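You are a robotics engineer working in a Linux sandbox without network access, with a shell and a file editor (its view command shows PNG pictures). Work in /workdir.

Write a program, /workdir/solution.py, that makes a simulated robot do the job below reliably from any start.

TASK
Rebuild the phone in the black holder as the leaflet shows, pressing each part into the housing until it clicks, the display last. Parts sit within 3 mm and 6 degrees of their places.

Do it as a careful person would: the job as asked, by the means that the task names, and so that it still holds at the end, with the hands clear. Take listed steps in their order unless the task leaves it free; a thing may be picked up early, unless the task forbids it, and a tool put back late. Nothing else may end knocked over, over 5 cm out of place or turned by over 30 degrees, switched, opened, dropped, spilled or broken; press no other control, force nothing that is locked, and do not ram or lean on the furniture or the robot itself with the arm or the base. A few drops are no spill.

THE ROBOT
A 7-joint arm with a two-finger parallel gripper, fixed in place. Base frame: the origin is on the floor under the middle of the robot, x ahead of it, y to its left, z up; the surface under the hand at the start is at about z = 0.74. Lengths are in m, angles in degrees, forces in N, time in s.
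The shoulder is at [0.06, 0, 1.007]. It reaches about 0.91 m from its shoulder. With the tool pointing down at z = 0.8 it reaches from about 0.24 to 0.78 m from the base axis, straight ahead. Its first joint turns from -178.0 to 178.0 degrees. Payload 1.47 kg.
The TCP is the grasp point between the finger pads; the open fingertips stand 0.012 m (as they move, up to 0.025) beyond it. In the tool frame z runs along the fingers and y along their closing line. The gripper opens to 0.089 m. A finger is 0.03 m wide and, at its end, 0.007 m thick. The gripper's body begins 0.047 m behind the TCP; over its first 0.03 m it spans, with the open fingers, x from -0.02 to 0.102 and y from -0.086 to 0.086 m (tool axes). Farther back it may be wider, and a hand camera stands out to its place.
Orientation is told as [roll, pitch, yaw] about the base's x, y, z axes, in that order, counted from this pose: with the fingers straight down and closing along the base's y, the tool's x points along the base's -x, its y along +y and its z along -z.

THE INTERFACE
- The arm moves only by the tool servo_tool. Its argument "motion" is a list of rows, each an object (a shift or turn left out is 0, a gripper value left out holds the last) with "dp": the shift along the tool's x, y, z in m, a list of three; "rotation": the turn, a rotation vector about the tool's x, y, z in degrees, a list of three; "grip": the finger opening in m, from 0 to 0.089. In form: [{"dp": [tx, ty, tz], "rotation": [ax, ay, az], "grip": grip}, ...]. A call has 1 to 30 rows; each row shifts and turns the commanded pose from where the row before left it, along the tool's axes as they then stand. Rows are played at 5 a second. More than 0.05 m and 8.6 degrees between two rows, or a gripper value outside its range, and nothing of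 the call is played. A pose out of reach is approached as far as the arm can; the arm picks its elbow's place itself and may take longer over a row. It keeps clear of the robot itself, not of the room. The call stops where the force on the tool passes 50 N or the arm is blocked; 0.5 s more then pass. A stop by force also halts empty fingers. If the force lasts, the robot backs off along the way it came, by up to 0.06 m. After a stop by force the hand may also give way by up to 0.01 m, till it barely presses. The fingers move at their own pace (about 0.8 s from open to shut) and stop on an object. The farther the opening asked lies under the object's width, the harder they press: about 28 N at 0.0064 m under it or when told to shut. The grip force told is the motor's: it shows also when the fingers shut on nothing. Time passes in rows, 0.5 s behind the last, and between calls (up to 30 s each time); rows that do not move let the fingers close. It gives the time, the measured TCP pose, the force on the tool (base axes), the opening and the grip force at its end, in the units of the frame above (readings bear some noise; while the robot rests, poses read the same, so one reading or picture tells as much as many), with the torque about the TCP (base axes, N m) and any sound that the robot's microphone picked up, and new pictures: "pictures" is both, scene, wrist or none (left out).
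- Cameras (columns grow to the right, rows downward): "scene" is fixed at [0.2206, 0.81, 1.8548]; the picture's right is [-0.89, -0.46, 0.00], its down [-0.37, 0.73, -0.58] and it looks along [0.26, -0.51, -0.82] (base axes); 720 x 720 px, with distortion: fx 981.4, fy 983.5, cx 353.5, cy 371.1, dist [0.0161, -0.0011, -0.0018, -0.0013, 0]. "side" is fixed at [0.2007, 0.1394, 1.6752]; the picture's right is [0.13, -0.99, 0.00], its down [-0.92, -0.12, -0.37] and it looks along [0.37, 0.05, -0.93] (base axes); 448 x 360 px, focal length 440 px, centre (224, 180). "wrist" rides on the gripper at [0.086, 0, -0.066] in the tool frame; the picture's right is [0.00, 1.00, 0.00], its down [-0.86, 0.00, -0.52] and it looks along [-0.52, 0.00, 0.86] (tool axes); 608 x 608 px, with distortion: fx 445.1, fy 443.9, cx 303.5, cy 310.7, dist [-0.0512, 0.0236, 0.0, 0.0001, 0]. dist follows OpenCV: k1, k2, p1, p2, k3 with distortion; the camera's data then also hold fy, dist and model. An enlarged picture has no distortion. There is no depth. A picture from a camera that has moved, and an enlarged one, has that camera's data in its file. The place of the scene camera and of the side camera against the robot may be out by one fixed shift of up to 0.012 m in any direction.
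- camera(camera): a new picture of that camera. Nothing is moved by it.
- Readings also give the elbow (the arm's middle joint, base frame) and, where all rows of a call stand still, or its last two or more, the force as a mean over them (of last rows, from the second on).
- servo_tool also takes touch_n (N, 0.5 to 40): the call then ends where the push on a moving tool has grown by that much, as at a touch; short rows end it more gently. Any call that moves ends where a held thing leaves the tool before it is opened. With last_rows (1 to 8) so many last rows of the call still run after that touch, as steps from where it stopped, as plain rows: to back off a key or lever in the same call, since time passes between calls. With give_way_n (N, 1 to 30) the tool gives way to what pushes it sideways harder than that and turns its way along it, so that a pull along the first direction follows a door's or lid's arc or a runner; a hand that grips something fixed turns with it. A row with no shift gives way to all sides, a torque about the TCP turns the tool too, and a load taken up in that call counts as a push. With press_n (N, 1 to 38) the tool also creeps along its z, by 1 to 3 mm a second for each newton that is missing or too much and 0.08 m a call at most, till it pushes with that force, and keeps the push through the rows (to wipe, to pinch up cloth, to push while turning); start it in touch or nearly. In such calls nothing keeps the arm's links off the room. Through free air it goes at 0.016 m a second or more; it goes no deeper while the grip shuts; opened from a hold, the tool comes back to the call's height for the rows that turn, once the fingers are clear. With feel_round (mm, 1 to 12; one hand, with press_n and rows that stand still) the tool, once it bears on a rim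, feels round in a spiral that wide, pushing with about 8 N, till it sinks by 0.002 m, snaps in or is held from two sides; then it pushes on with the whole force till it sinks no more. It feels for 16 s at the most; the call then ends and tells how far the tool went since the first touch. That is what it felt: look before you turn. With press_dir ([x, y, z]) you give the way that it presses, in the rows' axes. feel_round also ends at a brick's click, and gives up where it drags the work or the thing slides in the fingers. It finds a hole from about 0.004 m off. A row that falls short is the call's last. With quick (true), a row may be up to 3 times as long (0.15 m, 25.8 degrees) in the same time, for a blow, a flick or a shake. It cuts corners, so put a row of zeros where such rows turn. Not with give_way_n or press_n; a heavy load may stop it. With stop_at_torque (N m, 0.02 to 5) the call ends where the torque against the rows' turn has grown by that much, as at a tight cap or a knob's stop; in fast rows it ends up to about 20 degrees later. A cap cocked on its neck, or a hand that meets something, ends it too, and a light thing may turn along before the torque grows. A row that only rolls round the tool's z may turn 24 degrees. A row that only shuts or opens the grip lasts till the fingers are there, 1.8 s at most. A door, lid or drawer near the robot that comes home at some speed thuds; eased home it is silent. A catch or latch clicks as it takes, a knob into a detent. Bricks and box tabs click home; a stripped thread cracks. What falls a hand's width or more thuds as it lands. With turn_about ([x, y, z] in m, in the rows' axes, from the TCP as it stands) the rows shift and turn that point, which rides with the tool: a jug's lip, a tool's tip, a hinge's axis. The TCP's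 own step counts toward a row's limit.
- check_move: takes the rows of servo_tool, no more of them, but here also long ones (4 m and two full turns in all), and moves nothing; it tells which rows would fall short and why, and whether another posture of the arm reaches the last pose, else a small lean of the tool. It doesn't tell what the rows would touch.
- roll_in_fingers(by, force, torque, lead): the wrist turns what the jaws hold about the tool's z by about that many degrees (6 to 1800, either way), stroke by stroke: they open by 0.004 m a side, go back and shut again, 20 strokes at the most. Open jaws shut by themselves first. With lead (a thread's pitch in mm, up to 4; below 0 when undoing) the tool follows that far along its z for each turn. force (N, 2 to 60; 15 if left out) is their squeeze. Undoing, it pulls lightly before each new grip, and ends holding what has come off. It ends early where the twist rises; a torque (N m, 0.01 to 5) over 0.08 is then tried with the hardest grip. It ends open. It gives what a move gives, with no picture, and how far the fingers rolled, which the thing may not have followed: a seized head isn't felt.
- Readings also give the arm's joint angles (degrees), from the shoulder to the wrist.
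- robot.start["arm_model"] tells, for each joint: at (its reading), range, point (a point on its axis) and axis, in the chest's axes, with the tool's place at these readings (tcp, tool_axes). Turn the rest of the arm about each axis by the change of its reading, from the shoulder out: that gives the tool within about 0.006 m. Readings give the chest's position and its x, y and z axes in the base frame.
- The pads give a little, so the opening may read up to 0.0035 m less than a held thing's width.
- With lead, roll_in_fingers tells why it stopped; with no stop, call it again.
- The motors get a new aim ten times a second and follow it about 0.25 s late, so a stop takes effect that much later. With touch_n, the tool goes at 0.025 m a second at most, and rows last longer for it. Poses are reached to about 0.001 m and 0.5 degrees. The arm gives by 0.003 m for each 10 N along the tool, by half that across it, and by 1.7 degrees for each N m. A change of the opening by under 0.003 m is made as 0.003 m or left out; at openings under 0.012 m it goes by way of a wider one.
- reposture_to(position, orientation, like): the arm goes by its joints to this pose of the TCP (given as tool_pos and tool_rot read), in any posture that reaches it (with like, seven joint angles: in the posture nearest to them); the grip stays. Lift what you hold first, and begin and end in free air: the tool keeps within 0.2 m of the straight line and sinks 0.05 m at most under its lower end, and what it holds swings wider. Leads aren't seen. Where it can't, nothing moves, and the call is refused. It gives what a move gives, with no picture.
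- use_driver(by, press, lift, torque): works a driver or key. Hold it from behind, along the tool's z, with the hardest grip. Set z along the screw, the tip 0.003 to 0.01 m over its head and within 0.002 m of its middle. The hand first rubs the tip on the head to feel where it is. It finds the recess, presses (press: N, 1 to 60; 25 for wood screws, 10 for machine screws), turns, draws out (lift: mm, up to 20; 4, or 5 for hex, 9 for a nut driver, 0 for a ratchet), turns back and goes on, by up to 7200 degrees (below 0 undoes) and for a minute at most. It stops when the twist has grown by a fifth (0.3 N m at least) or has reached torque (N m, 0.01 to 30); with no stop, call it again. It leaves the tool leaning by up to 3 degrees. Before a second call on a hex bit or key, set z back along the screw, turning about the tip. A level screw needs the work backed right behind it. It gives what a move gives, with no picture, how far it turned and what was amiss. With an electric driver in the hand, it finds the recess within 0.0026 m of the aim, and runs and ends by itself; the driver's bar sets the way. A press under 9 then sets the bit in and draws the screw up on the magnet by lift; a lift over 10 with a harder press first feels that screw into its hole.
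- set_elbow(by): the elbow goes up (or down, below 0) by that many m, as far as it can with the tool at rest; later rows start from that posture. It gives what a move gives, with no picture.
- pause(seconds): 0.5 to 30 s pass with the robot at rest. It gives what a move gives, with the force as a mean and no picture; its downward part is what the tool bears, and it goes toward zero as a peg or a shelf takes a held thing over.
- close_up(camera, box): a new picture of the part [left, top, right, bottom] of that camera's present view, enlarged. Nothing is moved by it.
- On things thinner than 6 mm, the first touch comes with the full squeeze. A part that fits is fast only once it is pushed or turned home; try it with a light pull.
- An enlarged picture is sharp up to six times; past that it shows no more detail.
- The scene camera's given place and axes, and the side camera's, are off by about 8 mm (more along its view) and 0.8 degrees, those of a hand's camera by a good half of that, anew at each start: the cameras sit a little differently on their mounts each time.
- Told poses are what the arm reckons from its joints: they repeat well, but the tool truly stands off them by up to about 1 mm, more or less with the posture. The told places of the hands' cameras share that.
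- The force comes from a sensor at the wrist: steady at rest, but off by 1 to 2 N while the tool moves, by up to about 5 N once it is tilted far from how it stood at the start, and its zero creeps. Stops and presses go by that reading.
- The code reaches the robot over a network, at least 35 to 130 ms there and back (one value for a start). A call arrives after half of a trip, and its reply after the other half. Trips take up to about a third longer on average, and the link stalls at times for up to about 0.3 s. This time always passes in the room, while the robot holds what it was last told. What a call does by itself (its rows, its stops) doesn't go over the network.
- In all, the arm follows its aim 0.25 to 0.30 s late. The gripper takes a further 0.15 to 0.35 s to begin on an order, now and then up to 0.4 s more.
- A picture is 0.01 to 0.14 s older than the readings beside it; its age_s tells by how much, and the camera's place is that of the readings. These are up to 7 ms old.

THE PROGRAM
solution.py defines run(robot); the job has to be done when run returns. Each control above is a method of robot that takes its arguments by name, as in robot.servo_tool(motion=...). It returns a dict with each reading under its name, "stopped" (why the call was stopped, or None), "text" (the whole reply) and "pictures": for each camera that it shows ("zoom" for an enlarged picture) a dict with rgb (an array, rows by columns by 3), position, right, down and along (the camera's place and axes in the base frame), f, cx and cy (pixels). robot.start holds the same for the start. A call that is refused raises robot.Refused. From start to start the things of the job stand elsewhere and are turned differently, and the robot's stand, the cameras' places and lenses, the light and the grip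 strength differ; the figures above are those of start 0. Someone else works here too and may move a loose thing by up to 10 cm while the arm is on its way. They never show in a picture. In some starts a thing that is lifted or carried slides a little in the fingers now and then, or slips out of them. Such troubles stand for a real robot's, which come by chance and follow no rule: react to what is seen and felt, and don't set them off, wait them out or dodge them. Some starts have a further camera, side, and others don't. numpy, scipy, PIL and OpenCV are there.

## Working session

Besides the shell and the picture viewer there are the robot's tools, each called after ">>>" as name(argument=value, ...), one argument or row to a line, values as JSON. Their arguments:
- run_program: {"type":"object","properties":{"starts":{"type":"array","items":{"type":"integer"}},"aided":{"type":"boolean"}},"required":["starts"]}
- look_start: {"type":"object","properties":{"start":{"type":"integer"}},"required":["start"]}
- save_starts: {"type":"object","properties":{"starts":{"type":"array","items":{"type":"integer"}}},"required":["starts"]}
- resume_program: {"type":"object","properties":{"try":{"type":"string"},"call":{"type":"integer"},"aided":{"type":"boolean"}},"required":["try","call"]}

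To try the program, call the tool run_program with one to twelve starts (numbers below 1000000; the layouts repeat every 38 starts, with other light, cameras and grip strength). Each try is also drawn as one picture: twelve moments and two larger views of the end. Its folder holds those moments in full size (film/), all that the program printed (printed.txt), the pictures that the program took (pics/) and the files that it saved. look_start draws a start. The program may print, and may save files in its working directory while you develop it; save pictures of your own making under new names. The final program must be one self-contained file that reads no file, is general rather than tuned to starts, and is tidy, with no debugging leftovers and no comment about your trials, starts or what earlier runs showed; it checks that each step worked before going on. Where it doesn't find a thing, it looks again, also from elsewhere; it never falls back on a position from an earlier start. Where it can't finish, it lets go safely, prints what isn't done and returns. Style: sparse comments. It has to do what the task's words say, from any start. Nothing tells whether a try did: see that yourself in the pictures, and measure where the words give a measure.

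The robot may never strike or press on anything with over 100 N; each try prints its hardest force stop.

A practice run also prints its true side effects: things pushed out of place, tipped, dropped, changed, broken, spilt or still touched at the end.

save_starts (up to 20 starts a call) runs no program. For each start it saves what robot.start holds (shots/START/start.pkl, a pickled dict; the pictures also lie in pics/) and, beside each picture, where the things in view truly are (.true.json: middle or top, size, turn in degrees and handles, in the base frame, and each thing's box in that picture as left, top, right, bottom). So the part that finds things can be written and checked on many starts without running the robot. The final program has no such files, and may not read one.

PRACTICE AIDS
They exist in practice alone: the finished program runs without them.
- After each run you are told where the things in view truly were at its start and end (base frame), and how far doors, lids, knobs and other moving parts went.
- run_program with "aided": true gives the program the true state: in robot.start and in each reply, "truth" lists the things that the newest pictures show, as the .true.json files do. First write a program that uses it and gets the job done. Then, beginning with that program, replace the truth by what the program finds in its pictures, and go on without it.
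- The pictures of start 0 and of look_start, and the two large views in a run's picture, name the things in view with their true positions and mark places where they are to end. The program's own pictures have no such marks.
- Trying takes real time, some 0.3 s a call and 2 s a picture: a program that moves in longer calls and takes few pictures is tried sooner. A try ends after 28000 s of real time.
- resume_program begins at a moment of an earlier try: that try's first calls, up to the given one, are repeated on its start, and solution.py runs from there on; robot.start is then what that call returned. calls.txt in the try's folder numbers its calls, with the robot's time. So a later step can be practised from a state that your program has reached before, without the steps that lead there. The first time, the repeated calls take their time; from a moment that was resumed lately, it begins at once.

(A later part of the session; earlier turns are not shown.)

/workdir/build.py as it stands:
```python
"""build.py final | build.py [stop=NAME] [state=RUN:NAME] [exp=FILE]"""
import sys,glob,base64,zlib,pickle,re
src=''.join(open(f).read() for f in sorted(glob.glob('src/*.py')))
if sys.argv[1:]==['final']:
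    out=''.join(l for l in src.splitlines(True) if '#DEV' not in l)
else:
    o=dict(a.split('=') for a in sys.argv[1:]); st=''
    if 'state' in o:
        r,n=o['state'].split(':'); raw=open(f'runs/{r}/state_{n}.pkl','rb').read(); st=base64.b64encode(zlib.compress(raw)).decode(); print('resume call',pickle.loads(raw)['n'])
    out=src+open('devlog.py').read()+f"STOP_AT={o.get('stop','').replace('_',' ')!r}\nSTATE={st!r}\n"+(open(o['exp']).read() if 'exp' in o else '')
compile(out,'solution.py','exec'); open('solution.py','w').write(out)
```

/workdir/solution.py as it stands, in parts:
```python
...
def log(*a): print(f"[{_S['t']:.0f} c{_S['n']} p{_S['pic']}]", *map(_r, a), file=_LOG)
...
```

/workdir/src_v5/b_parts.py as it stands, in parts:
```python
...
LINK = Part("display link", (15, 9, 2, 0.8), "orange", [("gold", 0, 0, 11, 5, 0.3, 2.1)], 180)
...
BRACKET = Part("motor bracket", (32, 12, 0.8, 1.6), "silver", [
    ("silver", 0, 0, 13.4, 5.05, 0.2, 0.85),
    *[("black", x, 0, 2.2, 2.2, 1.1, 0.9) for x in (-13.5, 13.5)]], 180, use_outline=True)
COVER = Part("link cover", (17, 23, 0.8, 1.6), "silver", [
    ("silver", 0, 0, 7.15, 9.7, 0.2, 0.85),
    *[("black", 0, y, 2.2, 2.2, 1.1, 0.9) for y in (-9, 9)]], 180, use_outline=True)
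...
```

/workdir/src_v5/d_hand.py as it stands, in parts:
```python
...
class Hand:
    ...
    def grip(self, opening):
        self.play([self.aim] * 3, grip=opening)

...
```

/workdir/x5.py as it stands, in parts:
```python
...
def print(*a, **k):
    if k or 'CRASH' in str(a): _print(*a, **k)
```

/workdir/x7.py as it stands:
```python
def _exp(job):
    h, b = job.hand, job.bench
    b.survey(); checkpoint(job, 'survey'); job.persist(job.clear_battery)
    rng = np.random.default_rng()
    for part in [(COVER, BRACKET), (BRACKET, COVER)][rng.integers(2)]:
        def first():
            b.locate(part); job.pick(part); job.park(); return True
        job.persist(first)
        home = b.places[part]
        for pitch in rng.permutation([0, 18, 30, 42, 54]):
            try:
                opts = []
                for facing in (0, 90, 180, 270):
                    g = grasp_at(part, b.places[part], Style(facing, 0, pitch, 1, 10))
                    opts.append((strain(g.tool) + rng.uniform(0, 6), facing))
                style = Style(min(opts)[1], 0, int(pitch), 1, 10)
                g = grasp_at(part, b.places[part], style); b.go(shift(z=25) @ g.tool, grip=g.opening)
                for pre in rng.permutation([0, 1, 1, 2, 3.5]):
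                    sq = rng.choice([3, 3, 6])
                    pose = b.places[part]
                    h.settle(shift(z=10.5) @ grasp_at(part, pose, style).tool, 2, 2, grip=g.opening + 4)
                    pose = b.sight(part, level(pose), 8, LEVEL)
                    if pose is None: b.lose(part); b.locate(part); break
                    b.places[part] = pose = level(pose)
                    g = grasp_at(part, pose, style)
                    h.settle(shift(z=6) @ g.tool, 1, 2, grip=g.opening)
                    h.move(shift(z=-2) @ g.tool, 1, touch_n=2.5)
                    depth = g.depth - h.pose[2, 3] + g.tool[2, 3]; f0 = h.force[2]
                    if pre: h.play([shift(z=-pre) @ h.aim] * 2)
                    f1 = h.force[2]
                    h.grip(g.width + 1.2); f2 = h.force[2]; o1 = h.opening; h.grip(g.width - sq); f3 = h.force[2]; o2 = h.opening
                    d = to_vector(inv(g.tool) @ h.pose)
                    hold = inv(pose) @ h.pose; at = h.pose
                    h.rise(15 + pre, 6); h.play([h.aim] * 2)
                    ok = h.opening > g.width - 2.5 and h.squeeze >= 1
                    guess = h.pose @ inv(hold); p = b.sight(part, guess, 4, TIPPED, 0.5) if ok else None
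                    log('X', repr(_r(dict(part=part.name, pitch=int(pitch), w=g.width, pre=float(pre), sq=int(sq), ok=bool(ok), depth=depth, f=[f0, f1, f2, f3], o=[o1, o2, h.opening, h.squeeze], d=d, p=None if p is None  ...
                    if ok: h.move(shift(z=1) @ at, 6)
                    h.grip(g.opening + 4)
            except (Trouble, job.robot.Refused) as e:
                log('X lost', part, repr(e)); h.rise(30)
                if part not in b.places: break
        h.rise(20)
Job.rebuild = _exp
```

>>> run_program(
  starts=[66,42,47,48,49,50,54,55],
)

```text
start 66: the program ran to its end; ended at 974 s after 695 calls; force stops 0; side effects: none; picture: runs/048_start66/film.png
truly, at the start (base frame, m): phone housing middle [0.712, 0.338, 0.755], turned -58.0 degrees; main board middle [0.64, 0.475, 0.754], turned -58.0 degrees; flat battery middle [0.626, 0.501, 0.751], turned 110.0 degrees; main camera middle [0.718, -0.121, 0.754], turned -91.0 degrees; earpiece middle [0.648, -0.112, 0.754], turned -101.0 degrees; selfie camera middle [0.71, -0.176, 0.754], turned -102.0 degrees; loudspeaker middle [0.574, -0.022, 0.754], turned -92.0 degrees; charging module middle [0.565, -0.092, 0.754], turned -103.0 degrees; vibration motor middle [0.641, -0.167, 0.754], turned -97.0 degrees; shield can middle [0.608, 0.267, 0.753], turned -56.0 degrees; display link middle [0.581, 0.315, 0.753], turned -65.0 degrees; link cover middle [0.554, 0.363, 0.752], turned -57.0 degrees; motor bracket middle [0.524, 0.415, 0.752], turned -64.0 degrees; display panel middle [0.698, -0.036, 0.752], turned -99.0 degrees
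truly, at the end (base frame, m): phone housing middle [0.712, 0.338, 0.755], turned -58.0 degrees; main board middle [0.639, 0.475, 0.754], turned -58.0 degrees; flat battery middle [0.459, 0.14, 0.742], turned -75.0 degrees; main camera middle [0.718, -0.121, 0.754], turned -91.0 degrees; earpiece middle [0.648, -0.112, 0.754], turned -101.0 degrees; selfie camera middle [0.71, -0.176, 0.754], turned -102.0 degrees; loudspeaker middle [0.574, -0.022, 0.754], turned -92.0 degrees; charging module middle [0.565, -0.092, 0.754], turned -103.0 degrees; vibration motor middle [0.641, -0.167, 0.754], turned -97.0 degrees; shield can middle [0.608, 0.267, 0.753], turned -56.0 degrees; display link middle [0.581, 0.315, 0.753], turned -65.0 degrees; link cover middle [0.46, 0.218, 0.74], turned -87.0 degrees; motor bracket middle [0.453, 0.056, 0.74], turned -85.0 degrees; display panel middle [0.698, -0.036, 0.752], turned -99.0 degrees; large parts board middle [0.636, 0.381, 0.746], turned -60.0 degrees; small parts board middle [0.646, -0.092, 0.746], turned -97.0 degrees
The housing is not fitted.
The main board is not fitted.
The battery is not fitted.
The selfie camera is not fitted.
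The earpiece is not fitted.
The main camera is not fitted.
The vibration motor is not fitted.
The charging module is not fitted.
The loudspeaker is not fitted.
The display link is not fitted.
The shield can is not fitted.
The motor bracket is not fitted.
The link cover is not fitted.
The display is not fitted.

start 42: the program ran to its end; ended at 937 s after 655 calls; force stops 0; side effects: none; picture: runs/048_start42/film.png
truly, at the start (base frame, m): phone housing middle [0.647, 0.33, 0.755], turned -72.0 degrees; main board middle [0.609, 0.481, 0.754], turned -72.0 degrees; flat battery middle [0.731, 0.545, 0.742], turned -159.0 degrees; main camera middle [0.549, -0.039, 0.754], turned -116.0 degrees; earpiece middle [0.49, -0.002, 0.754], turned -126.0 degrees; selfie camera middle [0.52, -0.086, 0.754], turned -127.0 degrees; loudspeaker middle [0.46, 0.111, 0.754], turned -117.0 degrees; charging module middle [0.423, 0.052, 0.754], turned -128.0 degrees; vibration motor middle [0.46, -0.048, 0.754], turned -122.0 degrees; shield can middle [0.53, 0.286, 0.753], turned -70.0 degrees; display link middle [0.515, 0.339, 0.753], turned -79.0 degrees; link cover middle [0.499, 0.391, 0.752], turned -71.0 degrees; motor bracket middle [0.483, 0.449, 0.752], turned -78.0 degrees; display panel middle [0.567, 0.046, 0.752], turned -124.0 degrees
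truly, at the end (base frame, m): phone housing middle [0.647, 0.33, 0.755], turned -72.0 degrees; main board middle [0.609, 0.481, 0.754], turned -72.0 degrees; flat battery middle [0.731, 0.545, 0.742], turned -159.0 degrees; main camera middle [0.549, -0.039, 0.754], turned -116.0 degrees; earpiece middle [0.49, -0.002, 0.754], turned -126.0 degrees; selfie camera middle [0.52, -0.086, 0.754], turned -127.0 degrees; loudspeaker middle [0.46, 0.111, 0.754], turned -117.0 degrees; charging module middle [0.423, 0.052, 0.754], turned -128.0 degrees; vibration motor middle [0.46, -0.048, 0.754], turned -122.0 degrees; shield can middle [0.53, 0.286, 0.753], turned -70.0 degrees; display link middle [0.515, 0.339, 0.753], turned -79.0 degrees; link cover middle [0.371, 0.191, 0.74], turned -85.0 degrees; motor bracket middle [0.426, 0.249, 0.74], turned -110.0 degrees; display panel middle [0.567, 0.046, 0.752], turned -124.0 degrees; small parts board middle [0.496, 0.018, 0.746], turned -122.0 degrees; large parts board middle [0.583, 0.39, 0.746], turned -74.0 degrees
The housing is not fitted.
The main board is not fitted.
The battery is not fitted.
The selfie camera is not fitted.
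The earpiece is not fitted.
The main camera is not fitted.
The vibration motor is not fitted.
The charging module is not fitted.
The loudspeaker is not fitted.
The display link is not fitted.
The shield can is not fitted.
The motor bracket is not fitted.
The link cover is not fitted.
The display is not fitted.

start 47: the program ran to its end; ended at 1002 s after 668 calls; force stops 0; side effects: none; picture: runs/048_start47/film.png
truly, at the start (base frame, m): phone housing middle [0.711, 0.354, 0.755], turned -79.0 degrees; main board middle [0.692, 0.507, 0.754], turned -79.0 degrees; flat battery middle [0.548, 0.417, 0.751], turned -98.0 degrees; main camera middle [0.706, -0.042, 0.754], turned -89.0 degrees; earpiece middle [0.636, -0.036, 0.754], turned -99.0 degrees; selfie camera middle [0.701, -0.097, 0.754], turned -100.0 degrees; loudspeaker middle [0.558, 0.051, 0.754], turned -90.0 degrees; charging module middle [0.552, -0.019, 0.754], turned -101.0 degrees; vibration motor middle [0.632, -0.091, 0.754], turned -95.0 degrees; shield can middle [0.589, 0.324, 0.753], turned -77.0 degrees; display link middle [0.581, 0.379, 0.753], turned -86.0 degrees; link cover middle [0.573, 0.433, 0.753], turned -80.0 degrees; motor bracket middle [0.563, 0.492, 0.752], turned -85.0 degrees; display panel middle [0.683, 0.042, 0.752], turned -97.0 degrees; large parts board middle [0.655, 0.421, 0.746], turned -81.0 degrees; small parts board middle [0.633, -0.016, 0.746], turned -95.0 degrees
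truly, at the end (base frame, m): phone housing middle [0.711, 0.354, 0.755], turned -79.0 degrees; main board middle [0.692, 0.507, 0.754], turned -79.0 degrees; flat battery middle [0.461, 0.169, 0.742], turned -90.0 degrees; main camera middle [0.706, -0.042, 0.754], turned -89.0 degrees; earpiece middle [0.636, -0.036, 0.754], turned -99.0 degrees; selfie camera middle [0.701, -0.097, 0.754], turned -100.0 degrees; loudspeaker middle [0.558, 0.051, 0.754], turned -90.0 degrees; charging module middle [0.552, -0.019, 0.754], turned -101.0 degrees; vibration motor middle [0.632, -0.091, 0.754], turned -95.0 degrees; shield can middle [0.589, 0.324, 0.753], turned -77.0 degrees; link cover middle [0.485, 0.251, 0.74], turned -104.0 degrees; motor bracket middle [0.479, 0.113, 0.74], turned -129.0 degrees; display panel middle [0.683, 0.042, 0.752], turned -97.0 degrees; small parts board middle [0.633, -0.016, 0.746], turned -95.0 degrees; large parts board middle [0.655, 0.421, 0.746], turned -81.0 degrees
The housing is not fitted.
The main board is not fitted.
The battery is not fitted.
The selfie camera is not fitted.
The earpiece is not fitted.
The main camera is not fitted.
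The vibration motor is not fitted.
The charging module is not fitted.
The loudspeaker is not fitted.
The display link is not fitted.
The shield can is not fitted.
The motor bracket is not fitted.
The link cover is not fitted.
The display is not fitted.

start 48: the program ran to its end; ended at 954 s after 667 calls; force stops 0; side effects: none; picture: runs/048_start48/film.png
truly, at the start (base frame, m): phone housing middle [0.713, 0.057, 0.755], turned -90.0 degrees; main board middle [0.723, 0.211, 0.754], turned -90.0 degrees; flat battery middle [0.609, 0.293, 0.744], turned 7.0 degrees; main camera middle [0.637, -0.302, 0.754], turned -93.0 degrees; earpiece middle [0.568, -0.291, 0.754], turned -103.0 degrees; selfie camera middle [0.628, -0.356, 0.754], turned -104.0 degrees; loudspeaker middle [0.497, -0.198, 0.754], turned -94.0 degrees; charging module middle [0.486, -0.267, 0.754], turned -105.0 degrees; vibration motor middle [0.559, -0.345, 0.754], turned -99.0 degrees; shield can middle [0.587, 0.05, 0.753], turned -88.0 degrees; display link middle [0.589, 0.105, 0.753], turned -97.0 degrees; link cover middle [0.591, 0.16, 0.752], turned -89.0 degrees; motor bracket middle [0.593, 0.22, 0.752], turned -96.0 degrees; display panel middle [0.621, -0.216, 0.752], turned -101.0 degrees; large parts board middle [0.67, 0.133, 0.746], turned -92.0 degrees; phone clip middle [0.566, 0.388, 0.788], turned -90.0 degrees
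truly, at the end (base frame, m): phone housing middle [0.713, 0.057, 0.755], turned -90.0 degrees; main board middle [0.723, 0.211, 0.754], turned -90.0 degrees; flat battery middle [0.663, 0.304, 0.742], turned -8.0 degrees; main camera middle [0.637, -0.302, 0.754], turned -93.0 degrees; earpiece middle [0.568, -0.291, 0.754], turned -103.0 degrees; selfie camera middle [0.628, -0.356, 0.754], turned -104.0 degrees; loudspeaker middle [0.497, -0.198, 0.754], turned -94.0 degrees; charging module middle [0.486, -0.267, 0.754], turned -105.0 degrees; vibration motor middle [0.559, -0.345, 0.754], turned -99.0 degrees; shield can middle [0.587, 0.05, 0.753], turned -88.0 degrees; display link middle [0.589, 0.105, 0.753], turned -97.0 degrees; link cover middle [0.476, -0.086, 0.74], turned -105.0 degrees; motor bracket middle [0.456, 0.002, 0.74], turned -79.0 degrees; display panel middle [0.621, -0.216, 0.752], turned -101.0 degrees; small parts board middle [0.566, -0.27, 0.746], turned -99.0 degrees; large parts board middle [0.67, 0.133, 0.746], turned -92.0 degrees
Trying again: the battery is not where it was seen.
The housing is not fitted.
The main board is not fitted.
The battery is not fitted.
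The selfie camera is not fitted.
The earpiece is not fitted.
The main camera is not fitted.
The vibration motor is not fitted.
The charging module is not fitted.
The loudspeaker is not fitted.
The display link is not fitted.
The shield can is not fitted.
The motor bracket is not fitted.
The link cover is not fitted.
The display is not fitted.

start 49: the program ran to its end; ended at 902 s after 661 calls; force stops 0; side effects: none; picture: runs/048_start49/film.png
truly, at the start (base frame, m): phone housing middle [0.384, -0.525, 0.755], turned -167.0 degrees; main board middle [0.537, -0.501, 0.754], turned -167.0 degrees; flat battery middle [0.607, -0.474, 0.745], turned 123.0 degrees; main camera middle [-0.012, -0.524, 0.754], turned 158.0 degrees; earpiece middle [0.021, -0.462, 0.754], turned 148.0 degrees; selfie camera middle [-0.061, -0.498, 0.754], turned 147.0 degrees; loudspeaker middle [0.131, -0.424, 0.754], turned 157.0 degrees; charging module middle [0.069, -0.392, 0.754], turned 146.0 degrees; vibration motor middle [-0.028, -0.436, 0.754], turned 152.0 degrees; shield can middle [0.351, -0.404, 0.753], turned -165.0 degrees; display link middle [0.405, -0.394, 0.753], turned -174.0 degrees; link cover middle [0.459, -0.384, 0.752], turned -166.0 degrees; motor bracket middle [0.518, -0.372, 0.752], turned -173.0 degrees; display panel middle [0.075, -0.536, 0.752], turned 150.0 degrees; large parts board middle [0.449, -0.467, 0.746], turned -169.0 degrees
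truly, at the end (base frame, m): phone housing middle [0.384, -0.525, 0.755], turned -167.0 degrees; main board middle [0.537, -0.501, 0.754], turned -167.0 degrees; flat battery middle [0.607, -0.474, 0.745], turned 123.0 degrees; main camera middle [-0.012, -0.524, 0.754], turned 158.0 degrees; earpiece middle [0.021, -0.462, 0.754], turned 148.0 degrees; selfie camera middle [-0.061, -0.498, 0.754], turned 147.0 degrees; loudspeaker middle [0.131, -0.424, 0.754], turned 157.0 degrees; charging module middle [0.069, -0.392, 0.754], turned 146.0 degrees; vibration motor middle [-0.028, -0.436, 0.754], turned 152.0 degrees; shield can middle [0.351, -0.404, 0.753], turned -165.0 degrees; display link middle [0.405, -0.394, 0.753], turned -174.0 degrees; link cover middle [0.242, -0.376, 0.74], turned 179.0 degrees; motor bracket middle [0.279, -0.347, 0.74], turned 167.0 degrees; display panel middle [0.075, -0.536, 0.752], turned 150.0 degrees; large parts board middle [0.449, -0.467, 0.746], turned -169.0 degrees; small parts board middle [0.041, -0.467, 0.746], turned 152.0 degrees
The housing is not fitted.
The main board is not fitted.
The battery is not fitted.
The selfie camera is not fitted.
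The earpiece is not fitted.
The main camera is not fitted.
The vibration motor is not fitted.
The charging module is not fitted.
The loudspeaker is not fitted.
The display link is not fitted.
The shield can is not fitted.
The motor bracket is not fitted.
The link cover is not fitted.
The display is not fitted.

start 50: the program ran to its end; ended at 990 s after 704 calls; force stops 0; side effects: none; picture: runs/048_start50/film.png
truly, at the start (base frame, m): phone housing middle [0.639, 0.13, 0.755], turned -112.0 degrees; main board middle [0.708, 0.269, 0.754], turned -112.0 degrees; flat battery middle [0.627, 0.303, 0.751], turned 41.0 degrees; main camera middle [0.712, -0.229, 0.754], turned -98.0 degrees; earpiece middle [0.644, -0.212, 0.754], turned -108.0 degrees; selfie camera middle [0.698, -0.282, 0.754], turned -109.0 degrees; loudspeaker middle [0.581, -0.113, 0.754], turned -99.0 degrees; charging module middle [0.564, -0.181, 0.754], turned -110.0 degrees; vibration motor middle [0.63, -0.265, 0.754], turned -104.0 degrees; shield can middle [0.521, 0.173, 0.753], turned -110.0 degrees; display link middle [0.544, 0.223, 0.753], turned -119.0 degrees; link cover middle [0.567, 0.273, 0.752], turned -111.0 degrees; motor bracket middle [0.591, 0.327, 0.753], turned -118.0 degrees; display panel middle [0.703, -0.142, 0.752], turned -106.0 degrees; large parts board middle [0.629, 0.217, 0.746], turned -114.0 degrees; phone clip middle [0.616, 0.438, 0.788], turned -90.0 degrees
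truly, at the end (base frame, m): phone housing middle [0.639, 0.13, 0.755], turned -112.0 degrees; main board middle [0.708, 0.269, 0.754], turned -112.0 degrees; flat battery middle [0.511, 0.051, 0.742], turned -165.0 degrees; main camera middle [0.712, -0.229, 0.754], turned -98.0 degrees; earpiece middle [0.644, -0.212, 0.754], turned -108.0 degrees; selfie camera middle [0.698, -0.282, 0.754], turned -109.0 degrees; loudspeaker middle [0.581, -0.113, 0.754], turned -99.0 degrees; charging module middle [0.564, -0.181, 0.754], turned -110.0 degrees; vibration motor middle [0.63, -0.265, 0.754], turned -104.0 degrees; shield can middle [0.521, 0.173, 0.753], turned -110.0 degrees; display link middle [0.544, 0.223, 0.753], turned -119.0 degrees; link cover middle [0.476, -0.01, 0.74], turned -94.0 degrees; motor bracket middle [0.501, -0.063, 0.74], turned -49.0 degrees; display panel middle [0.703, -0.142, 0.752], turned -106.0 degrees; small parts board middle [0.644, -0.191, 0.746], turned -104.0 degrees; large parts board middle [0.629, 0.217, 0.746], turned -114.0 degrees
The housing is not fitted.
The main board is not fitted.
The battery is not fitted.
The selfie camera is not fitted.
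The earpiece is not fitted.
The main camera is not fitted.
The vibration motor is not fitted.
The charging module is not fitted.
The loudspeaker is not fitted.
The display link is not fitted.
The shield can is not fitted.
The motor bracket is not fitted.
The link cover is not fitted.
The display is not fitted.

start 54: the program ran to its end; ended at 923 s after 665 calls; force stops 0; side effects: none; picture: runs/048_start54/film.png
truly, at the start (base frame, m): phone housing middle [0.6, 0.392, 0.755], turned -111.0 degrees; main board middle [0.665, 0.533, 0.754], turned -111.0 degrees; flat battery middle [0.418, 0.298, 0.742], turned -82.0 degrees; main camera middle [0.692, -0.004, 0.754], turned -85.0 degrees; earpiece middle [0.622, -0.003, 0.754], turned -95.0 degrees; selfie camera middle [0.691, -0.059, 0.754], turned -96.0 degrees; loudspeaker middle [0.538, 0.078, 0.754], turned -86.0 degrees; charging module middle [0.537, 0.008, 0.754], turned -97.0 degrees; vibration motor middle [0.621, -0.058, 0.754], turned -91.0 degrees; shield can middle [0.481, 0.432, 0.753], turned -109.0 degrees; display link middle [0.503, 0.483, 0.753], turned -118.0 degrees; link cover middle [0.524, 0.533, 0.752], turned -110.0 degrees; motor bracket middle [0.548, 0.589, 0.752], turned -117.0 degrees; display panel middle [0.663, 0.078, 0.752], turned -93.0 degrees; phone clip middle [0.516, 0.688, 0.788], turned -90.0 degrees
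truly, at the end (base frame, m): phone housing middle [0.6, 0.392, 0.755], turned -111.0 degrees; main board middle [0.665, 0.533, 0.754], turned -111.0 degrees; flat battery middle [0.418, 0.298, 0.742], turned -82.0 degrees; main camera middle [0.692, -0.004, 0.754], turned -85.0 degrees; earpiece middle [0.622, -0.003, 0.754], turned -95.0 degrees; selfie camera middle [0.691, -0.059, 0.754], turned -96.0 degrees; loudspeaker middle [0.538, 0.078, 0.754], turned -86.0 degrees; charging module middle [0.537, 0.008, 0.754], turned -97.0 degrees; vibration motor middle [0.621, -0.058, 0.754], turned -91.0 degrees; shield can middle [0.481, 0.432, 0.753], turned -109.0 degrees; link cover middle [0.405, 0.14, 0.74], turned -90.0 degrees; motor bracket middle [0.381, 0.211, 0.74], turned -67.0 degrees; display panel middle [0.663, 0.078, 0.752], turned -93.0 degrees; small parts board middle [0.617, 0.017, 0.746], turned -91.0 degrees; large parts board middle [0.588, 0.479, 0.746], turned -113.0 degrees
The housing is not fitted.
The main board is not fitted.
The battery is not fitted.
The selfie camera is not fitted.
The earpiece is not fitted.
The main camera is not fitted.
The vibration motor is not fitted.
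The charging module is not fitted.
The loudspeaker is not fitted.
The display link is not fitted.
The shield can is not fitted.
The motor bracket is not fitted.
The link cover is not fitted.
The display is not fitted.

start 55: the program ran to its end; ended at 1007 s after 702 calls; force stops 0; side effects: none; picture: runs/048_start55/film.png
truly, at the start (base frame, m): phone housing middle [0.631, 0.267, 0.755], turned -100.0 degrees; main board middle [0.667, 0.418, 0.754], turned -100.0 degrees; flat battery middle [0.505, 0.265, 0.752], turned 80.0 degrees; main camera middle [0.597, -0.124, 0.754], turned -112.0 degrees; earpiece middle [0.535, -0.092, 0.754], turned -122.0 degrees; selfie camera middle [0.571, -0.173, 0.754], turned -123.0 degrees; loudspeaker middle [0.496, 0.018, 0.754], turned -113.0 degrees; charging module middle [0.464, -0.044, 0.754], turned -124.0 degrees; vibration motor middle [0.509, -0.141, 0.754], turned -118.0 degrees; shield can middle [0.507, 0.282, 0.755], turned -97.0 degrees; display link middle [0.518, 0.336, 0.753], turned -107.0 degrees; link cover middle [0.529, 0.39, 0.752], turned -99.0 degrees; motor bracket middle [0.541, 0.449, 0.752], turned -106.0 degrees; display panel middle [0.608, -0.038, 0.752], turned -120.0 degrees; small parts board middle [0.539, -0.072, 0.746], turned -118.0 degrees; large parts board middle [0.602, 0.35, 0.746], turned -102.0 degrees
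truly, at the end (base frame, m): phone housing middle [0.631, 0.267, 0.755], turned -99.0 degrees; main board middle [0.667, 0.418, 0.754], turned -100.0 degrees; flat battery middle [0.462, 0.138, 0.742], turned -90.0 degrees; main camera middle [0.597, -0.124, 0.754], turned -112.0 degrees; earpiece middle [0.535, -0.092, 0.754], turned -122.0 degrees; selfie camera middle [0.571, -0.173, 0.754], turned -123.0 degrees; loudspeaker middle [0.496, 0.018, 0.754], turned -113.0 degrees; charging module middle [0.464, -0.044, 0.754], turned -124.0 degrees; vibration motor middle [0.509, -0.141, 0.754], turned -118.0 degrees; shield can middle [0.507, 0.283, 0.753], turned -98.0 degrees; display link middle [0.517, 0.336, 0.753], turned -107.0 degrees; link cover middle [0.408, 0.062, 0.74], turned -87.0 degrees; motor bracket middle [0.402, 0.054, 0.741], turned -101.0 degrees; display panel middle [0.608, -0.038, 0.752], turned -120.0 degrees; small parts board middle [0.539, -0.072, 0.746], turned -118.0 degrees; large parts board middle [0.602, 0.35, 0.746], turned -102.0 degrees
The housing is not fitted.
The main board is not fitted.
The battery is not fitted.
The selfie camera is not fitted.
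The earpiece is not fitted.
The main camera is not fitted.
The vibration motor is not fitted.
The charging module is not fitted.
The loudspeaker is not fitted.
The display link is not fitted.
The shield can is not fitted.
The motor bracket is not fitted.
The link cover is not fitted.
The display is not fitted.
```

```bash
cd /workdir && cp final_v5.py solution.py && cat > t17.py <<'E'
import glob,re,numpy as np,collections,sys
np.set_printoptions(precision=2,suppress=True,linewidth=200)
R=[]
for f in sorted(glob.glob(f'runs/{sys.argv[1]}_*/log.txt')):
    for l in open(f):
        if ' X {' in l: d=eval(l[l.index('{'):]); d['run']=f.split('/')[1]; R.append(d)
        elif 'X lost' in l or 'CRASH' in l: print(f,l[:200])
print(len(R))
def tab(*ks):
    G=collections.defaultdict(list)
    for d in R: G[tuple(d[k] for k in ks)].append(d)
    print(ks)
    for k in sorted(G):
        g=G[k]; P=np.array([d['p'] for d in g if d['p']] or [[0]*6])
        print(' ',k,f"{sum(d['ok'] for d in g)}/{len(g)}",'seen',sum(d['p'] is not None for d in g),'depth',round(np.median([d['depth'] for d in g]),2),'f',np.median([d['f'] for d in g],0),'dw',round(np.median([d['o'][2]-d['w'] for d in g if d['ok']] or [0]),1),'p',np.median(P,0),np.abs(P).max(0))
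tab('pitch','pre');tab('pitch','sq');tab('part','w');tab('run')
E
python t17.py 048
```

```text
400
('pitch', 'pre')
  (0, 0.0) 0/16 seen 0 depth 1.14 f [0.3  0.3  0.62 1.82] dw 0.0 p [0. 0. 0. 0. 0. 0.] [0 0 0 0 0 0]
  (0, 1.0) 0/32 seen 0 depth 1.2 f [0.3  2.6  3.2  4.23] dw 0.0 p [0. 0. 0. 0. 0. 0.] [0 0 0 0 0 0]
  (0, 2.0) 0/16 seen 0 depth 1.17 f [0.3  4.6  5.12 5.97] dw 0.0 p [0. 0. 0. 0. 0. 0.] [0 0 0 0 0 0]
  (0, 3.5) 0/16 seen 0 depth 1.08 f [0.4  6.9  8.45 9.41] dw 0.0 p [0. 0. 0. 0. 0. 0.] [0 0 0 0 0 0]
  (18, 0.0) 4/16 seen 4 depth 1.06 f [0.3  0.3  0.55 1.23] dw -2.0 p [ 0.01  0.33 -0.04  0.12  0.01 -0.13] [0.45 0.93 0.29 0.71 0.75 0.44]
  (18, 1.0) 11/32 seen 11 depth 0.96 f [0.3  2.6  3.05 3.59] dw -1.6 p [ 0.28  0.54  0.25 -0.14 -0.59 -0.03] [1.   2.02 0.34 1.15 1.49 2.85]
  (18, 2.0) 5/16 seen 5 depth 0.98 f [0.4  4.9  5.05 5.19] dw -1.4 p [ 0.06  0.77 -0.24  0.16 -0.78 -0.54] [0.35 2.27 0.38 0.46 1.63 1.34]
  (18, 3.5) 11/16 seen 11 depth 0.94 f [0.3  7.25 8.18 8.48] dw -1.4 p [-0.01  0.73  0.14  0.11 -0.47 -0.34] [0.87 2.52 0.41 1.07 2.16 1.86]
  (30, 0.0) 6/16 seen 6 depth 1.0 f [0.35 0.35 0.72 1.12] dw -1.5 p [-0.23  0.12 -0.08 -0.11 -1.01 -0.15] [0.51 0.69 0.26 1.38 2.18 0.45]
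  (30, 1.0) 11/32 seen 11 depth 1.0 f [0.3  2.7  3.09 3.66] dw -1.5 p [ 0.12  0.47  0.03 -0.02 -0.64  0.  ] [1.   1.78 0.4  2.39 2.63 1.37]
  (30, 2.0) 4/16 seen 4 depth 1.1 f [0.3  4.85 5.28 5.37] dw -1.2 p [ 0.06  1.01  0.15  0.33 -0.31 -0.31] [0.58 2.77 0.3  2.77 1.24 0.81]
  (30, 3.5) 8/16 seen 8 depth 1.1 f [0.3  7.5  8.65 9.3 ] dw -1.5 p [-0.03  0.98  0.1   0.31 -0.26 -0.16] [1.29 1.46 0.28 0.91 2.48 0.77]
  (42, 0.0) 7/16 seen 7 depth 1.21 f [0.35 0.35 0.76 1.48] dw -1.6 p [ 0.16  0.33  0.    0.5   0.47 -0.27] [0.8  1.15 0.39 1.17 1.62 0.69]
  (42, 1.0) 13/32 seen 13 depth 1.02 f [0.4  2.7  3.2  3.62] dw -1.3 p [-0.02  0.2   0.12  0.66 -0.19 -0.05] [0.53 1.4  0.37 1.64 2.92 0.44]
  (42, 2.0) 6/16 seen 6 depth 1.11 f [0.35 4.9  5.45 5.53] dw -1.1 p [ 0.19  0.69  0.06  0.4  -0.33  0.13] [0.32 1.05 0.23 2.09 0.84 0.46]
  (42, 3.5) 8/16 seen 8 depth 1.06 f [0.4  7.8  8.69 9.75] dw -1.2 p [-0.14  0.69  0.17  0.81 -0.54 -0.14] [1.31 1.64 0.3  1.73 1.34 1.87]
  (54, 0.0) 8/16 seen 8 depth 1.06 f [0.4  0.4  0.4  0.66] dw -0.8 p [-0.01 -0.06  0.34  0.44 -0.25 -0.03] [0.4  0.72 0.48 1.05 1.24 0.75]
  (54, 1.0) 15/32 seen 15 depth 1.12 f [0.3  2.7  3.13 3.6 ] dw -1.0 p [-0.03  0.21  0.24 -0.05 -0.35 -0.02] [1.17 1.75 0.53 5.69 1.67 0.42]
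  (54, 2.0) 8/16 seen 8 depth 1.14 f [0.4  5.25 6.04 6.2 ] dw -1.2 p [-0.23  0.51  0.04 -0.11  0.09 -0.01] [1.3  1.79 0.43 2.09 1.79 0.24]
  (54, 3.5) 9/16 seen 9 depth 1.1 f [0.45 7.85 9.21 9.99] dw -1.0 p [-0.05  0.68  0.32  0.09 -0.62 -0.14] [1.7  1.22 0.65 5.29 1.17 3.51]
('pitch', 'sq')
  (0, 3) 0/49 seen 0 depth 1.12 f [0.3  2.7  3.61 5.12] dw 0.0 p [0. 0. 0. 0. 0. 0.] [0 0 0 0 0 0]
  (0, 6) 0/31 seen 0 depth 1.22 f [0.4  2.9  3.68 4.96] dw 0.0 p [0. 0. 0. 0. 0. 0.] [0 0 0 0 0 0]
  (18, 3) 31/51 seen 31 depth 1.05 f [0.3  2.9  3.59 4.26] dw -1.5 p [ 0.1   0.7   0.14  0.08 -0.47 -0.11] [1.   2.52 0.41 1.15 2.16 2.85]
  (18, 6) 0/29 seen 0 depth 0.82 f [0.3  2.8  3.38 4.02] dw 0.0 p [0. 0. 0. 0. 0. 0.] [0 0 0 0 0 0]
  (30, 3) 29/45 seen 29 depth 0.99 f [0.4  3.   3.69 4.13] dw -1.5 p [-0.05  0.54  0.01  0.15 -0.49 -0.11] [1.29 2.77 0.4  2.77 2.63 1.37]
  (30, 6) 0/35 seen 0 depth 1.1 f [0.3  2.7  3.31 4.31] dw 0.0 p [0. 0. 0. 0. 0. 0.] [0 0 0 0 0 0]
  (42, 3) 34/49 seen 34 depth 1.07 f [0.4  2.9  3.66 4.15] dw -1.3 p [ 0.03  0.46  0.1   0.63 -0.33 -0.07] [1.31 1.64 0.39 2.09 2.92 1.87]
  (42, 6) 0/31 seen 0 depth 1.14 f [0.4  2.9  3.51 5.46] dw 0.0 p [0. 0. 0. 0. 0. 0.] [0 0 0 0 0 0]
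  (54, 3) 38/57 seen 38 depth 1.09 f [0.4  2.8  3.42 3.86] dw -1.0 p [-0.03  0.29  0.26 -0.01 -0.32 -0.03] [1.7  1.79 0.65 5.69 1.79 3.51]
  (54, 6) 2/23 seen 2 depth 1.29 f [0.4  2.9  3.57 5.  ] dw 0.1 p [-0.45 -1.08  0.38 -2.67  0.01  0.07] [0.67 1.54 0.42 3.26 0.04 0.12]
('part', 'w')
  ('link cover', 17.0) 0/15 seen 0 depth 1.19 f [0.4  2.6  3.2  4.03] dw 0.0 p [0. 0. 0. 0. 0. 0.] [0 0 0 0 0 0]
  ('link cover', 23.0) 73/185 seen 73 depth 1.19 f [0.3  2.8  3.51 4.16] dw -1.4 p [-0.03  0.69  0.02  0.08 -0.29 -0.07] [0.94 2.27 0.65 2.09 2.63 2.85]
  ('motor bracket', 12.0) 42/125 seen 42 depth 0.79 f [0.4  2.9  3.03 3.58] dw -1.3 p [ 0.01  0.51  0.27  0.17 -0.45 -0.02] [0.92 2.77 0.48 3.26 1.92 3.51]
  ('motor bracket', 32.0) 19/75 seen 19 depth 1.67 f [0.4  2.9  4.28 6.  ] dw -1.5 p [ 0.16 -0.01  0.14  0.26 -0.79 -0.21] [1.7  0.68 0.38 5.69 2.92 0.69]
('run',)
  ('048_start42',) 13/50 seen 13 depth 0.66 f [0.3  2.85 3.7  4.67] dw -1.5 p [-0.1   0.09  0.24  0.41  0.43  0.08] [1.31 1.79 0.65 5.69 2.16 0.69]
  ('048_start47',) 9/50 seen 9 depth 1.3 f [0.5  3.15 4.24 5.07] dw -1.5 p [-0.23 -0.11  0.02  0.19 -0.45  0.05] [1.   1.12 0.28 1.54 1.49 2.85]
  ('048_start48',) 11/50 seen 11 depth 0.6 f [0.1  2.6  3.26 4.04] dw -1.5 p [-0.05  0.62  0.25  0.2  -0.49  0.11] [0.45 1.24 0.46 2.09 1.44 0.77]
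  ('048_start49',) 17/50 seen 17 depth 1.3 f [0.1  2.7  3.5  4.39] dw -1.0 p [ 0.03  0.9   0.01  0.64 -0.46 -0.14] [0.8  2.15 0.4  1.85 1.74 1.86]
  ('048_start50',) 26/50 seen 26 depth 1.44 f [0.3  2.8  3.62 5.01] dw -1.4 p [ 0.21  0.55  0.21  0.12 -0.66 -0.18] [1.7  2.27 0.38 1.58 2.92 1.34]
  ('048_start54',) 15/50 seen 15 depth 0.79 f [0.55 3.2  3.75 4.39] dw -1.4 p [ 0.06  0.59 -0.01 -0.26 -0.19 -0.02] [0.66 1.52 0.28 1.38 2.63 1.09]
  ('048_start55',) 21/50 seen 21 depth 1.29 f [0.4  2.9  3.62 4.28] dw -1.1 p [-0.16  0.72  0.34 -0.31 -0.36 -0.05] [0.92 2.77 0.48 3.26 1.87 3.51]
  ('048_start66',) 22/50 seen 22 depth 1.18 f [0.5  2.8  3.34 3.75] dw -1.3 p [-0.03  0.2   0.01  0.14 -0.47 -0.07] [0.59 0.94 0.4  1.17 1.92 0.89]
```

```bash
cd /workdir && cat >> t17.py <<'E'
if len(sys.argv)>2:
    for d in sorted(R,key=lambda d:(d['run'],d['w'],d['pitch'])):
        if eval(sys.argv[2],d.copy()): print('#',d['run'][-2:],d['w'],d['pitch'],d['pre'],int(d['ok']),np.array(d['o'][:3])-d['w'],d['o'][3],np.array(d['d'])[[1,3,5]],np.array(d['f'][2:]))
E
python t17.py 048 "sq==3 and pitch>=42" | grep '^#' | sed 's/  */ /g'
```

```text
# 42 23.0 42 0.0 0 [ 1.1 -4.5 -3.4] 0.4 [ 0.18 0.08 -0.09] [0.92 0.55]
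# 42 23.0 42 1.0 1 [-0.1 -1.5 -1.9] 5.4 [-0.15 -0.06 0.07] [2.99 3.04]
# 42 23.0 42 1.0 0 [ 0.3 -1.5 -4.1] 0.0 [-1. -0.17 -0.03] [3.66 3.57]
# 42 23.0 42 2.0 0 [ 0.3 -2.6 -2.6] 0.1 [-1.44 0.27 -0.08] [6.05 6.14]
# 42 23.0 54 1.0 1 [ 1.1 -1.2 -1.2] 4.5 [-0.23 0.15 -0.11] [3.7 3.72]
# 42 23.0 54 2.0 1 [ 0.3 -2.3 -1.9] 3.1 [ 1.1 -0.1 0.07] [6.59 6.05]
# 42 23.0 54 3.5 1 [ 0.7 -1.9 -1.9] 3.4 [0.47 0.17 0.02] [11.34 11.36]
# 42 23.0 54 0.0 0 [-0.1 -1.5 -4.1] 0.1 [-0.8 0.03 -0.02] [0.91 0.41]
# 42 32.0 42 2.0 0 [ 0.6 -3.1 -3.1] 0.1 [ 0.21 0.1 -0.11] [5.89 8.01]
# 42 32.0 42 0.0 1 [ 0.9 6.9 -1.3] 5.5 [-0.56 -0.16 0.18] [1.29 3.26]
# 42 32.0 42 3.5 1 [ 0.9 -1.7 -1.3] 3.5 [ 0.96 -0.12 0.14] [9.14 9.94]
# 42 32.0 42 1.0 0 [ 0.9 -2.8 -2.8] 0.1 [-0.46 0.06 0.04] [3.77 5.8 ]
# 42 32.0 54 3.5 1 [ 1.3 -1.3 -1.3] 5.2 [ 0.03 -0.32 0.23] [11.01 11.64]
# 42 32.0 54 1.0 1 [ 0.9 -1.7 -1.7] 4.7 [-1.1 -0.04 0.03] [3.74 5.59]
# 47 23.0 42 1.0 0 [ 0.5 -1. -3. ] 0.2 [-0.05 -0.09 -0.01] [2.99 3.21]
# 47 23.0 42 3.5 1 [ 1.5 -1.5 -1.5] 3.6 [ 1.1 0.05 -0.16] [8.65 8.8 ]
# 47 23.0 42 1.0 1 [ 1.5 -1.5 -1.5] 6.3 [-0.49 -0.16 -0.04] [2.83 3.12]
# 47 23.0 54 3.5 0 [ 1. -1.7 -3.5] 0.0 [ 0.66 0.04 -0.03] [8.44 9.23]
# 47 23.0 54 0.0 1 [ 1.8 -0.5 -0.5] 5.0 [-0.04 0.2 0. ] [0.23 0.23]
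# 47 23.0 54 2.0 1 [ 1.5 -0.5 -0.5] 6.8 [-0.2 0.19 -0.21] [5.42 5.8 ]
# 47 23.0 54 1.0 0 [ 0.5 -3. -3. ] 0.0 [ 1.89 -0.09 0.06] [2.96 3.46]
# 47 32.0 54 1.0 0 [ 1.5 -2. -4. ] 0.1 [ 0.2 0.16 -0.05] [2.79 3.86]
# 48 12.0 42 3.5 0 [ 1.3 -4.5 -3.6] 0.0 [ 1.58 -0.02 -0.09] [8.1 7.97]
# 48 12.0 42 2.0 1 [ 1.3 -1.6 -1.6] 4.7 [ 1.27 0.01 -0.01] [5.23 4.93]
# 48 12.0 54 0.0 0 [ 0.8 -5.3 -3.3] 0.1 [ 0.31 0.03 -0.17] [-0.18 0.14]
# 48 12.0 54 1.0 1 [ 0.8 -0.4 -0.4] 7.7 [ 0.28 -0.09 0.06] [3.34 3.14]
# 48 12.0 54 1.0 0 [ 0.8 -5.3 -3.9] 0.0 [-0.53 -0.04 0.03] [2.71 3.36]
# 48 12.0 54 3.5 1 [ 0.8 -1.3 -1.3] 5.3 [ 0.91 0.13 -0.02] [7.93 8.2 ]
# 48 23.0 42 2.0 1 [ 1.1 -2.1 -2.1] 2.0 [ 0.58 -0.17 0.18] [5.83 5.54]
# 48 23.0 54 1.0 0 [ -0.1 -12.6 -3. ] 0.0 [-0.38 -0.07 0.13] [3.08 3.45]
# 48 23.0 54 2.0 0 [ 0.5 -3.3 -3.3] 0.0 [-0.28 -0.16 -0.25] [6.19 6.13]
# 48 23.0 54 3.5 1 [ 1.1 -1. -1. ] 5.3 [-0.13 -0.04 0.1 ] [ 9.89 10.57]
# 48 23.0 54 1.0 0 [ 1.1 -3.3 -3.3] 0.1 [-0.82 0.09 0.08] [3.42 3.87]
# 48 23.0 54 0.0 1 [ 1.4 -1. -0.7] 5.3 [ 0.35 -0.11 0.16] [0.8 0.5]
# 49 12.0 54 1.0 1 [ 1.3 -1. -1.4] 5.0 [ 0.3 0.1 -0.15] [2.69 3.34]
# 49 12.0 54 3.5 1 [-0.2 -1. -1. ] 5.2 [ 1.14 0.06 -0.04] [8.15 8.02]
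# 49 12.0 54 2.0 0 [-0.2 -3.3 -2.9] 0.2 [-0.22 0.1 0. ] [6.08 5.55]
# 49 12.0 54 0.0 0 [ 1.3 -2.5 -4. ] 0.1 [-0.42 0.2 -0. ] [-0.04 0.59]
# 49 23.0 42 1.0 1 [ 1.3 -1. -1. ] 3.0 [-0.01 -0.04 0.15] [2.47 2.3 ]
# 49 23.0 42 2.0 1 [ 1.7 -1. -1. ] 4.3 [-0.28 -0.05 0.17] [4.78 4.62]
# 49 23.0 42 3.5 1 [ 0.2 -0.6 -1. ] 3.8 [-0.82 0.1 -0. ] [7.74 9.44]
# 49 23.0 42 1.0 1 [ 1.7 -1. -1. ] 4.5 [-0.31 0.11 -0.02] [2.21 2.46]
# 49 23.0 54 0.0 1 [ 0.9 -1.3 -1. ] 3.4 [-0.25 0.21 0.06] [0.52 0.7 ]
# 49 23.0 54 1.0 1 [ 1.3 -0.6 -0.6] 4.3 [ 0.68 -0.13 0.02] [2.63 2.67]
# 49 23.0 54 1.0 1 [ 0.2 -1. -1. ] 4.2 [ 0.74 -0.09 -0.08] [3.47 3.38]
# 49 23.0 54 3.5 1 [ 0.6 -0.6 -0.6] 5.1 [ 0.7 -0.01 -0.14] [10.55 11.1 ]
# 49 32.0 42 1.0 1 [-0.1 -1.2 -1.2] 4.5 [ 0.21 0.04 -0.15] [3.58 4.96]
# 49 32.0 42 0.0 1 [ 1.1 -1.6 -1.6] 4.4 [-0.65 0.12 -0.24] [1.41 3.3 ]
# 50 23.0 42 1.0 1 [ 1.5 -1.9 -1.9] 4.1 [-0.06 -0.03 0.15] [3.69 3.6 ]
# 50 23.0 42 0.0 1 [ 1. -0.9 -0.9] 4.0 [-0.67 0.04 0.07] [0.47 1.62]
# 50 23.0 42 3.5 1 [ 1.7 -0.9 -1.4] 4.5 [-0.7 -0.1 0.11] [ 9.06 10.37]
# 50 23.0 42 2.0 0 [ 1.5 -6.7 -3.3] 0.1 [-1.35 0.55 0.05] [5.34 5.97]
# 50 23.0 42 1.0 1 [ 1.7 -0.9 -0.9] 3.3 [-0.09 0.27 -0.19] [3.36 2.59]
# 50 23.0 54 3.5 1 [ 1.5 -1.4 -1.4] 4.9 [ 0.91 -0.02 -0.13] [ 8.99 11.22]
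# 50 23.0 54 0.0 1 [ 1.5 -0.7 -0.7] 4.1 [-0.22 0.15 -0.26] [0.9 0.62]
# 50 23.0 54 1.0 1 [ 0.5 -0.7 -0.7] 5.5 [-0.04 -0.06 -0.1 ] [3.86 3.82]
# 50 32.0 42 2.0 0 [ 0.9 -1.3 -3.7] 0.0 [-1. -0.02 0.13] [5.46 7.02]
# 50 32.0 42 1.0 1 [ 1.1 -1.3 -1.3] 4.8 [0.1 0.05 0.05] [3.06 5.11]
# 50 32.0 42 0.0 1 [ 0.9 -1.5 -2. ] 3.9 [0.26 0.07 0.03] [1.41 2.94]
# 50 32.0 42 3.5 1 [ 0.4 -0.3 -0.8] 5.1 [ 0.36 -0.01 0.01] [7.88 9.05]
# 50 32.0 42 1.0 1 [-0.1 -1.3 -1.5] 5.5 [-0.37 -0. 0. ] [3.72 4.9 ]
# 50 32.0 54 3.5 1 [ 1.6 -0.3 -0.8] 4.9 [ 1.26 -0.01 -0.06] [8.53 9.48]
# 50 32.0 54 2.0 1 [ 1.1 -0.8 -1.5] 4.8 [ 1.05 0.01 -0.08] [5.49 7.15]
# 50 32.0 54 1.0 1 [ 1.1 -1.3 -1.5] 3.9 [ 0.86 0.04 -0.1 ] [3.12 4.08]
# 50 32.0 54 0.0 1 [ 1.1 -1.3 -1.3] 4.8 [ 0.18 0.05 -0.11] [0.84 3. ]
# 54 12.0 42 2.0 1 [ 0.8 -1.6 -1.2] 3.7 [-0.4 0.11 -0.23] [4.77 5.32]
# 54 12.0 42 0.0 1 [ 1.1 -1.6 -1.6] 4.3 [ 0.22 -0.09 -0.01] [0.12 0.35]
# 54 12.0 42 1.0 0 [ 1.1 -3.5 -3.5] 0.0 [-0.64 0. 0.11] [2.79 3.48]
# 54 12.0 54 3.5 0 [ 1.1 -0.8 -2.8] 0.1 [-0.12 -0.18 0.2 ] [10.36 8.92]
# 54 12.0 54 1.0 0 [ 1.1 -4.4 -4.1] 0.0 [ 0.01 -0.06 -0.25] [2.75 3.39]
# 54 12.0 54 1.0 0 [ 0.8 -3.5 -3.5] 0.0 [-0.52 -0.06 0.26] [2.89 3.87]
# 54 23.0 42 0.0 1 [ 1.5 -1.4 -1.8] 2.1 [-0. 0.06 0.05] [1.28 1.53]
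# 54 23.0 42 2.0 0 [ 0.9 -3.4 -3.4] 0.1 [-1.89 -0.31 -0.21] [5.43 5.42]
# 54 23.0 42 3.5 1 [ 0.9 -1.4 -1.4] 3.5 [-0.85 0. 0.22] [ 9.49 10.59]
# 54 23.0 42 1.0 0 [ 0.6 -2.7 -4.6] 0.0 [-0.94 0. 0.11] [3.68 3.42]
# 54 23.0 54 2.0 1 [ 0.6 -1. -1.4] 6.1 [ 0.25 0.08 -0.13] [7.33 6.9 ]
# 54 23.0 54 0.0 0 [ 1.5 -2.7 -3. ] 0.1 [-0.08 0.1 -0.08] [1.22 2.03]
# 54 23.0 54 1.0 1 [ 0.2 -1.4 -1.4] 5.5 [ 0.4 0.01 -0.01] [4.61 4.47]
# 54 23.0 54 3.5 0 [ 1.5 -2.7 -2.7] 0.0 [ 3.41 -0.11 -0.21] [10.17 11.82]
# 55 12.0 42 2.0 1 [ 1.6 -1.6 -0.4] 5.5 [1.72 0.01 0.21] [4.79 4.41]
# 55 12.0 42 1.0 1 [-0.4 -1.1 -1.1] 5.2 [ 0.29 0.2 -0.23] [2.59 2.8 ]
# 55 12.0 42 3.5 1 [ 1.3 -0.8 -0.8] 5.2 [ 1.03 -0.23 -0.07] [8.32 8.86]
# 55 12.0 42 0.0 0 [-0.4 -3.2 -3.2] 0.1 [ 0.21 -0.12 -0.08] [0.25 0.6 ]
# 55 12.0 54 3.5 1 [0.4 0.1 0.1] 10.9 [ 0.28 -0.13 0.09] [6.77 6.51]
# 55 12.0 54 1.0 1 [0.8 0.1 0.1] 10.8 [ 0.06 -0.18 0.06] [2.44 2.63]
# 55 12.0 54 0.0 1 [1.3 0.1 0.1] 8.6 [ 0.25 0.1 -0. ] [-0.93 -0.79]
# 55 23.0 42 1.0 0 [ 1.5 -3.4 -3.4] 0.0 [0.03 0.17 0.04] [3.09 4.15]
# 55 23.0 42 0.0 1 [ 1. -1.7 -1.7] 4.5 [-0.32 -0.02 0.02] [1. 0.85]
# 55 23.0 42 1.0 1 [-0.2 -1.4 -1.4] 5.0 [-0.47 0.07 0.04] [3.63 3.56]
# 55 23.0 54 1.0 1 [ 0.1 -0.6 -1.1] 5.8 [-0.66 0.14 -0.03] [3.35 3.25]
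# 55 23.0 54 1.0 1 [ 2.2 -0.6 -0.6] 4.8 [-0.57 -0.2 0. ] [3.42 3.07]
# 55 23.0 54 0.0 1 [ 1. -1.7 -1.7] 2.3 [ 0. -0.08 0.06] [0.25 0.86]
# 55 23.0 54 3.5 0 [ 0.6 -0.6 -2.9] 0.0 [ 0.18 -0.13 0.17] [ 9.2 12.05]
# 55 23.0 54 2.0 1 [ 1. -1.1 -1.4] 5.3 [-0.02 0.21 -0.08] [6.14 6.29]
# 66 12.0 42 0.0 0 [ 0.8 -2.4 -2.4] 0.1 [-0.85 -0.16 -0.38] [0.21 0.97]
# 66 12.0 42 3.5 1 [ 1.3 -0.7 -0.7] 6.6 [-0.34 0.08 0.13] [8.65 8.53]
# 66 12.0 42 1.0 1 [ 1.3 -1.3 -1.3] 4.4 [-0.51 0.13 -0.26] [2.79 2.83]
# 66 12.0 54 0.0 0 [ 0.8 -12. -3.9] 0.1 [-0.26 -0.02 0.23] [0.23 0.7 ]
# 66 12.0 54 1.0 1 [-0.1 -0.7 -1.3] 5.7 [-0.12 -0.08 0.27] [3.15 3.24]
# 66 12.0 54 3.5 0 [ 0.8 -3.3 -3.3] 0.1 [-2.25 -0.04 0.39] [8.76 9.26]
# 66 12.0 54 2.0 1 [-0.1 -0.4 -0.4] 7.0 [-1.24 0.04 0.12] [5.69 5.34]
# 66 23.0 42 2.0 1 [ 1.4 -1. -1. ] 4.9 [ 0.1 -0.01 0.24] [5.78 5.36]
# 66 23.0 42 1.0 1 [ 1.4 -1.5 -1.5] 4.6 [ 0.32 0.23 -0.03] [3.14 3.06]
# 66 23.0 54 0.0 1 [ 1.1 -1. -1. ] 3.8 [ 0.23 -0.03 0.09] [0.47 0.44]
# 66 23.0 54 2.0 1 [ 0.5 -1. -1. ] 4.5 [ 1.14 0.06 -0.19] [5.38 5.68]
# 66 23.0 54 1.0 1 [ 0.5 -1. -1. ] 5.2 [ 0.26 -0.2 0.08] [3.13 3.08]
```

```bash
cd /workdir && python - <<'E'
s=open('x7.py').read()
s=s.replace("for part in [(COVER, BRACKET), (BRACKET, COVER)][rng.integers(2)]:","for part in (COVER, BRACKET, LINK):")
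s=s.replace("rng.permutation([0, 18, 30, 42, 54])","rng.permutation([0, 18] if part is LINK else [12, -18, 24, 48])")
s=s.replace("for pre in rng.permutation([0, 1, 1, 2, 3.5]):\n                    sq = rng.choice([3, 3, 6])",
 "for first_, sq in rng.permutation([(1.2, 3), (1.2, 2), (2.0, 1.3), (10, 2), (10, 1.3), (4, 2)]):\n                    pre = rng.choice([1, 2.5])")
s=s.replace("h.grip(g.width + 1.2); f2","first_ < 10 and h.grip(g.width + first_); f2")
s=s.replace("sq=int(sq)","sq=(float(first_), float(sq))")
s=s.replace("Job.rebuild = _exp","Job.rebuild = _exp\n_print = print\ndef print(*a, **k):\n    if k or 'CRASH' in str(a): _print(*a, **k)")
open('x8.py','w').write(s)
t=open('t17.py').read().replace("d['run']=","d['sq']=str(d['sq']); d['link']='display' in d['part']; d['run']=").replace("tab('pitch','pre');tab('pitch','sq');tab('part','w');tab('run')","tab('link','sq');tab('link','pitch');tab('link','pre');tab('run')")
open('t18.py','w').write(t)
E
python build.py exp=x8.py
```

```text
(no output)
```

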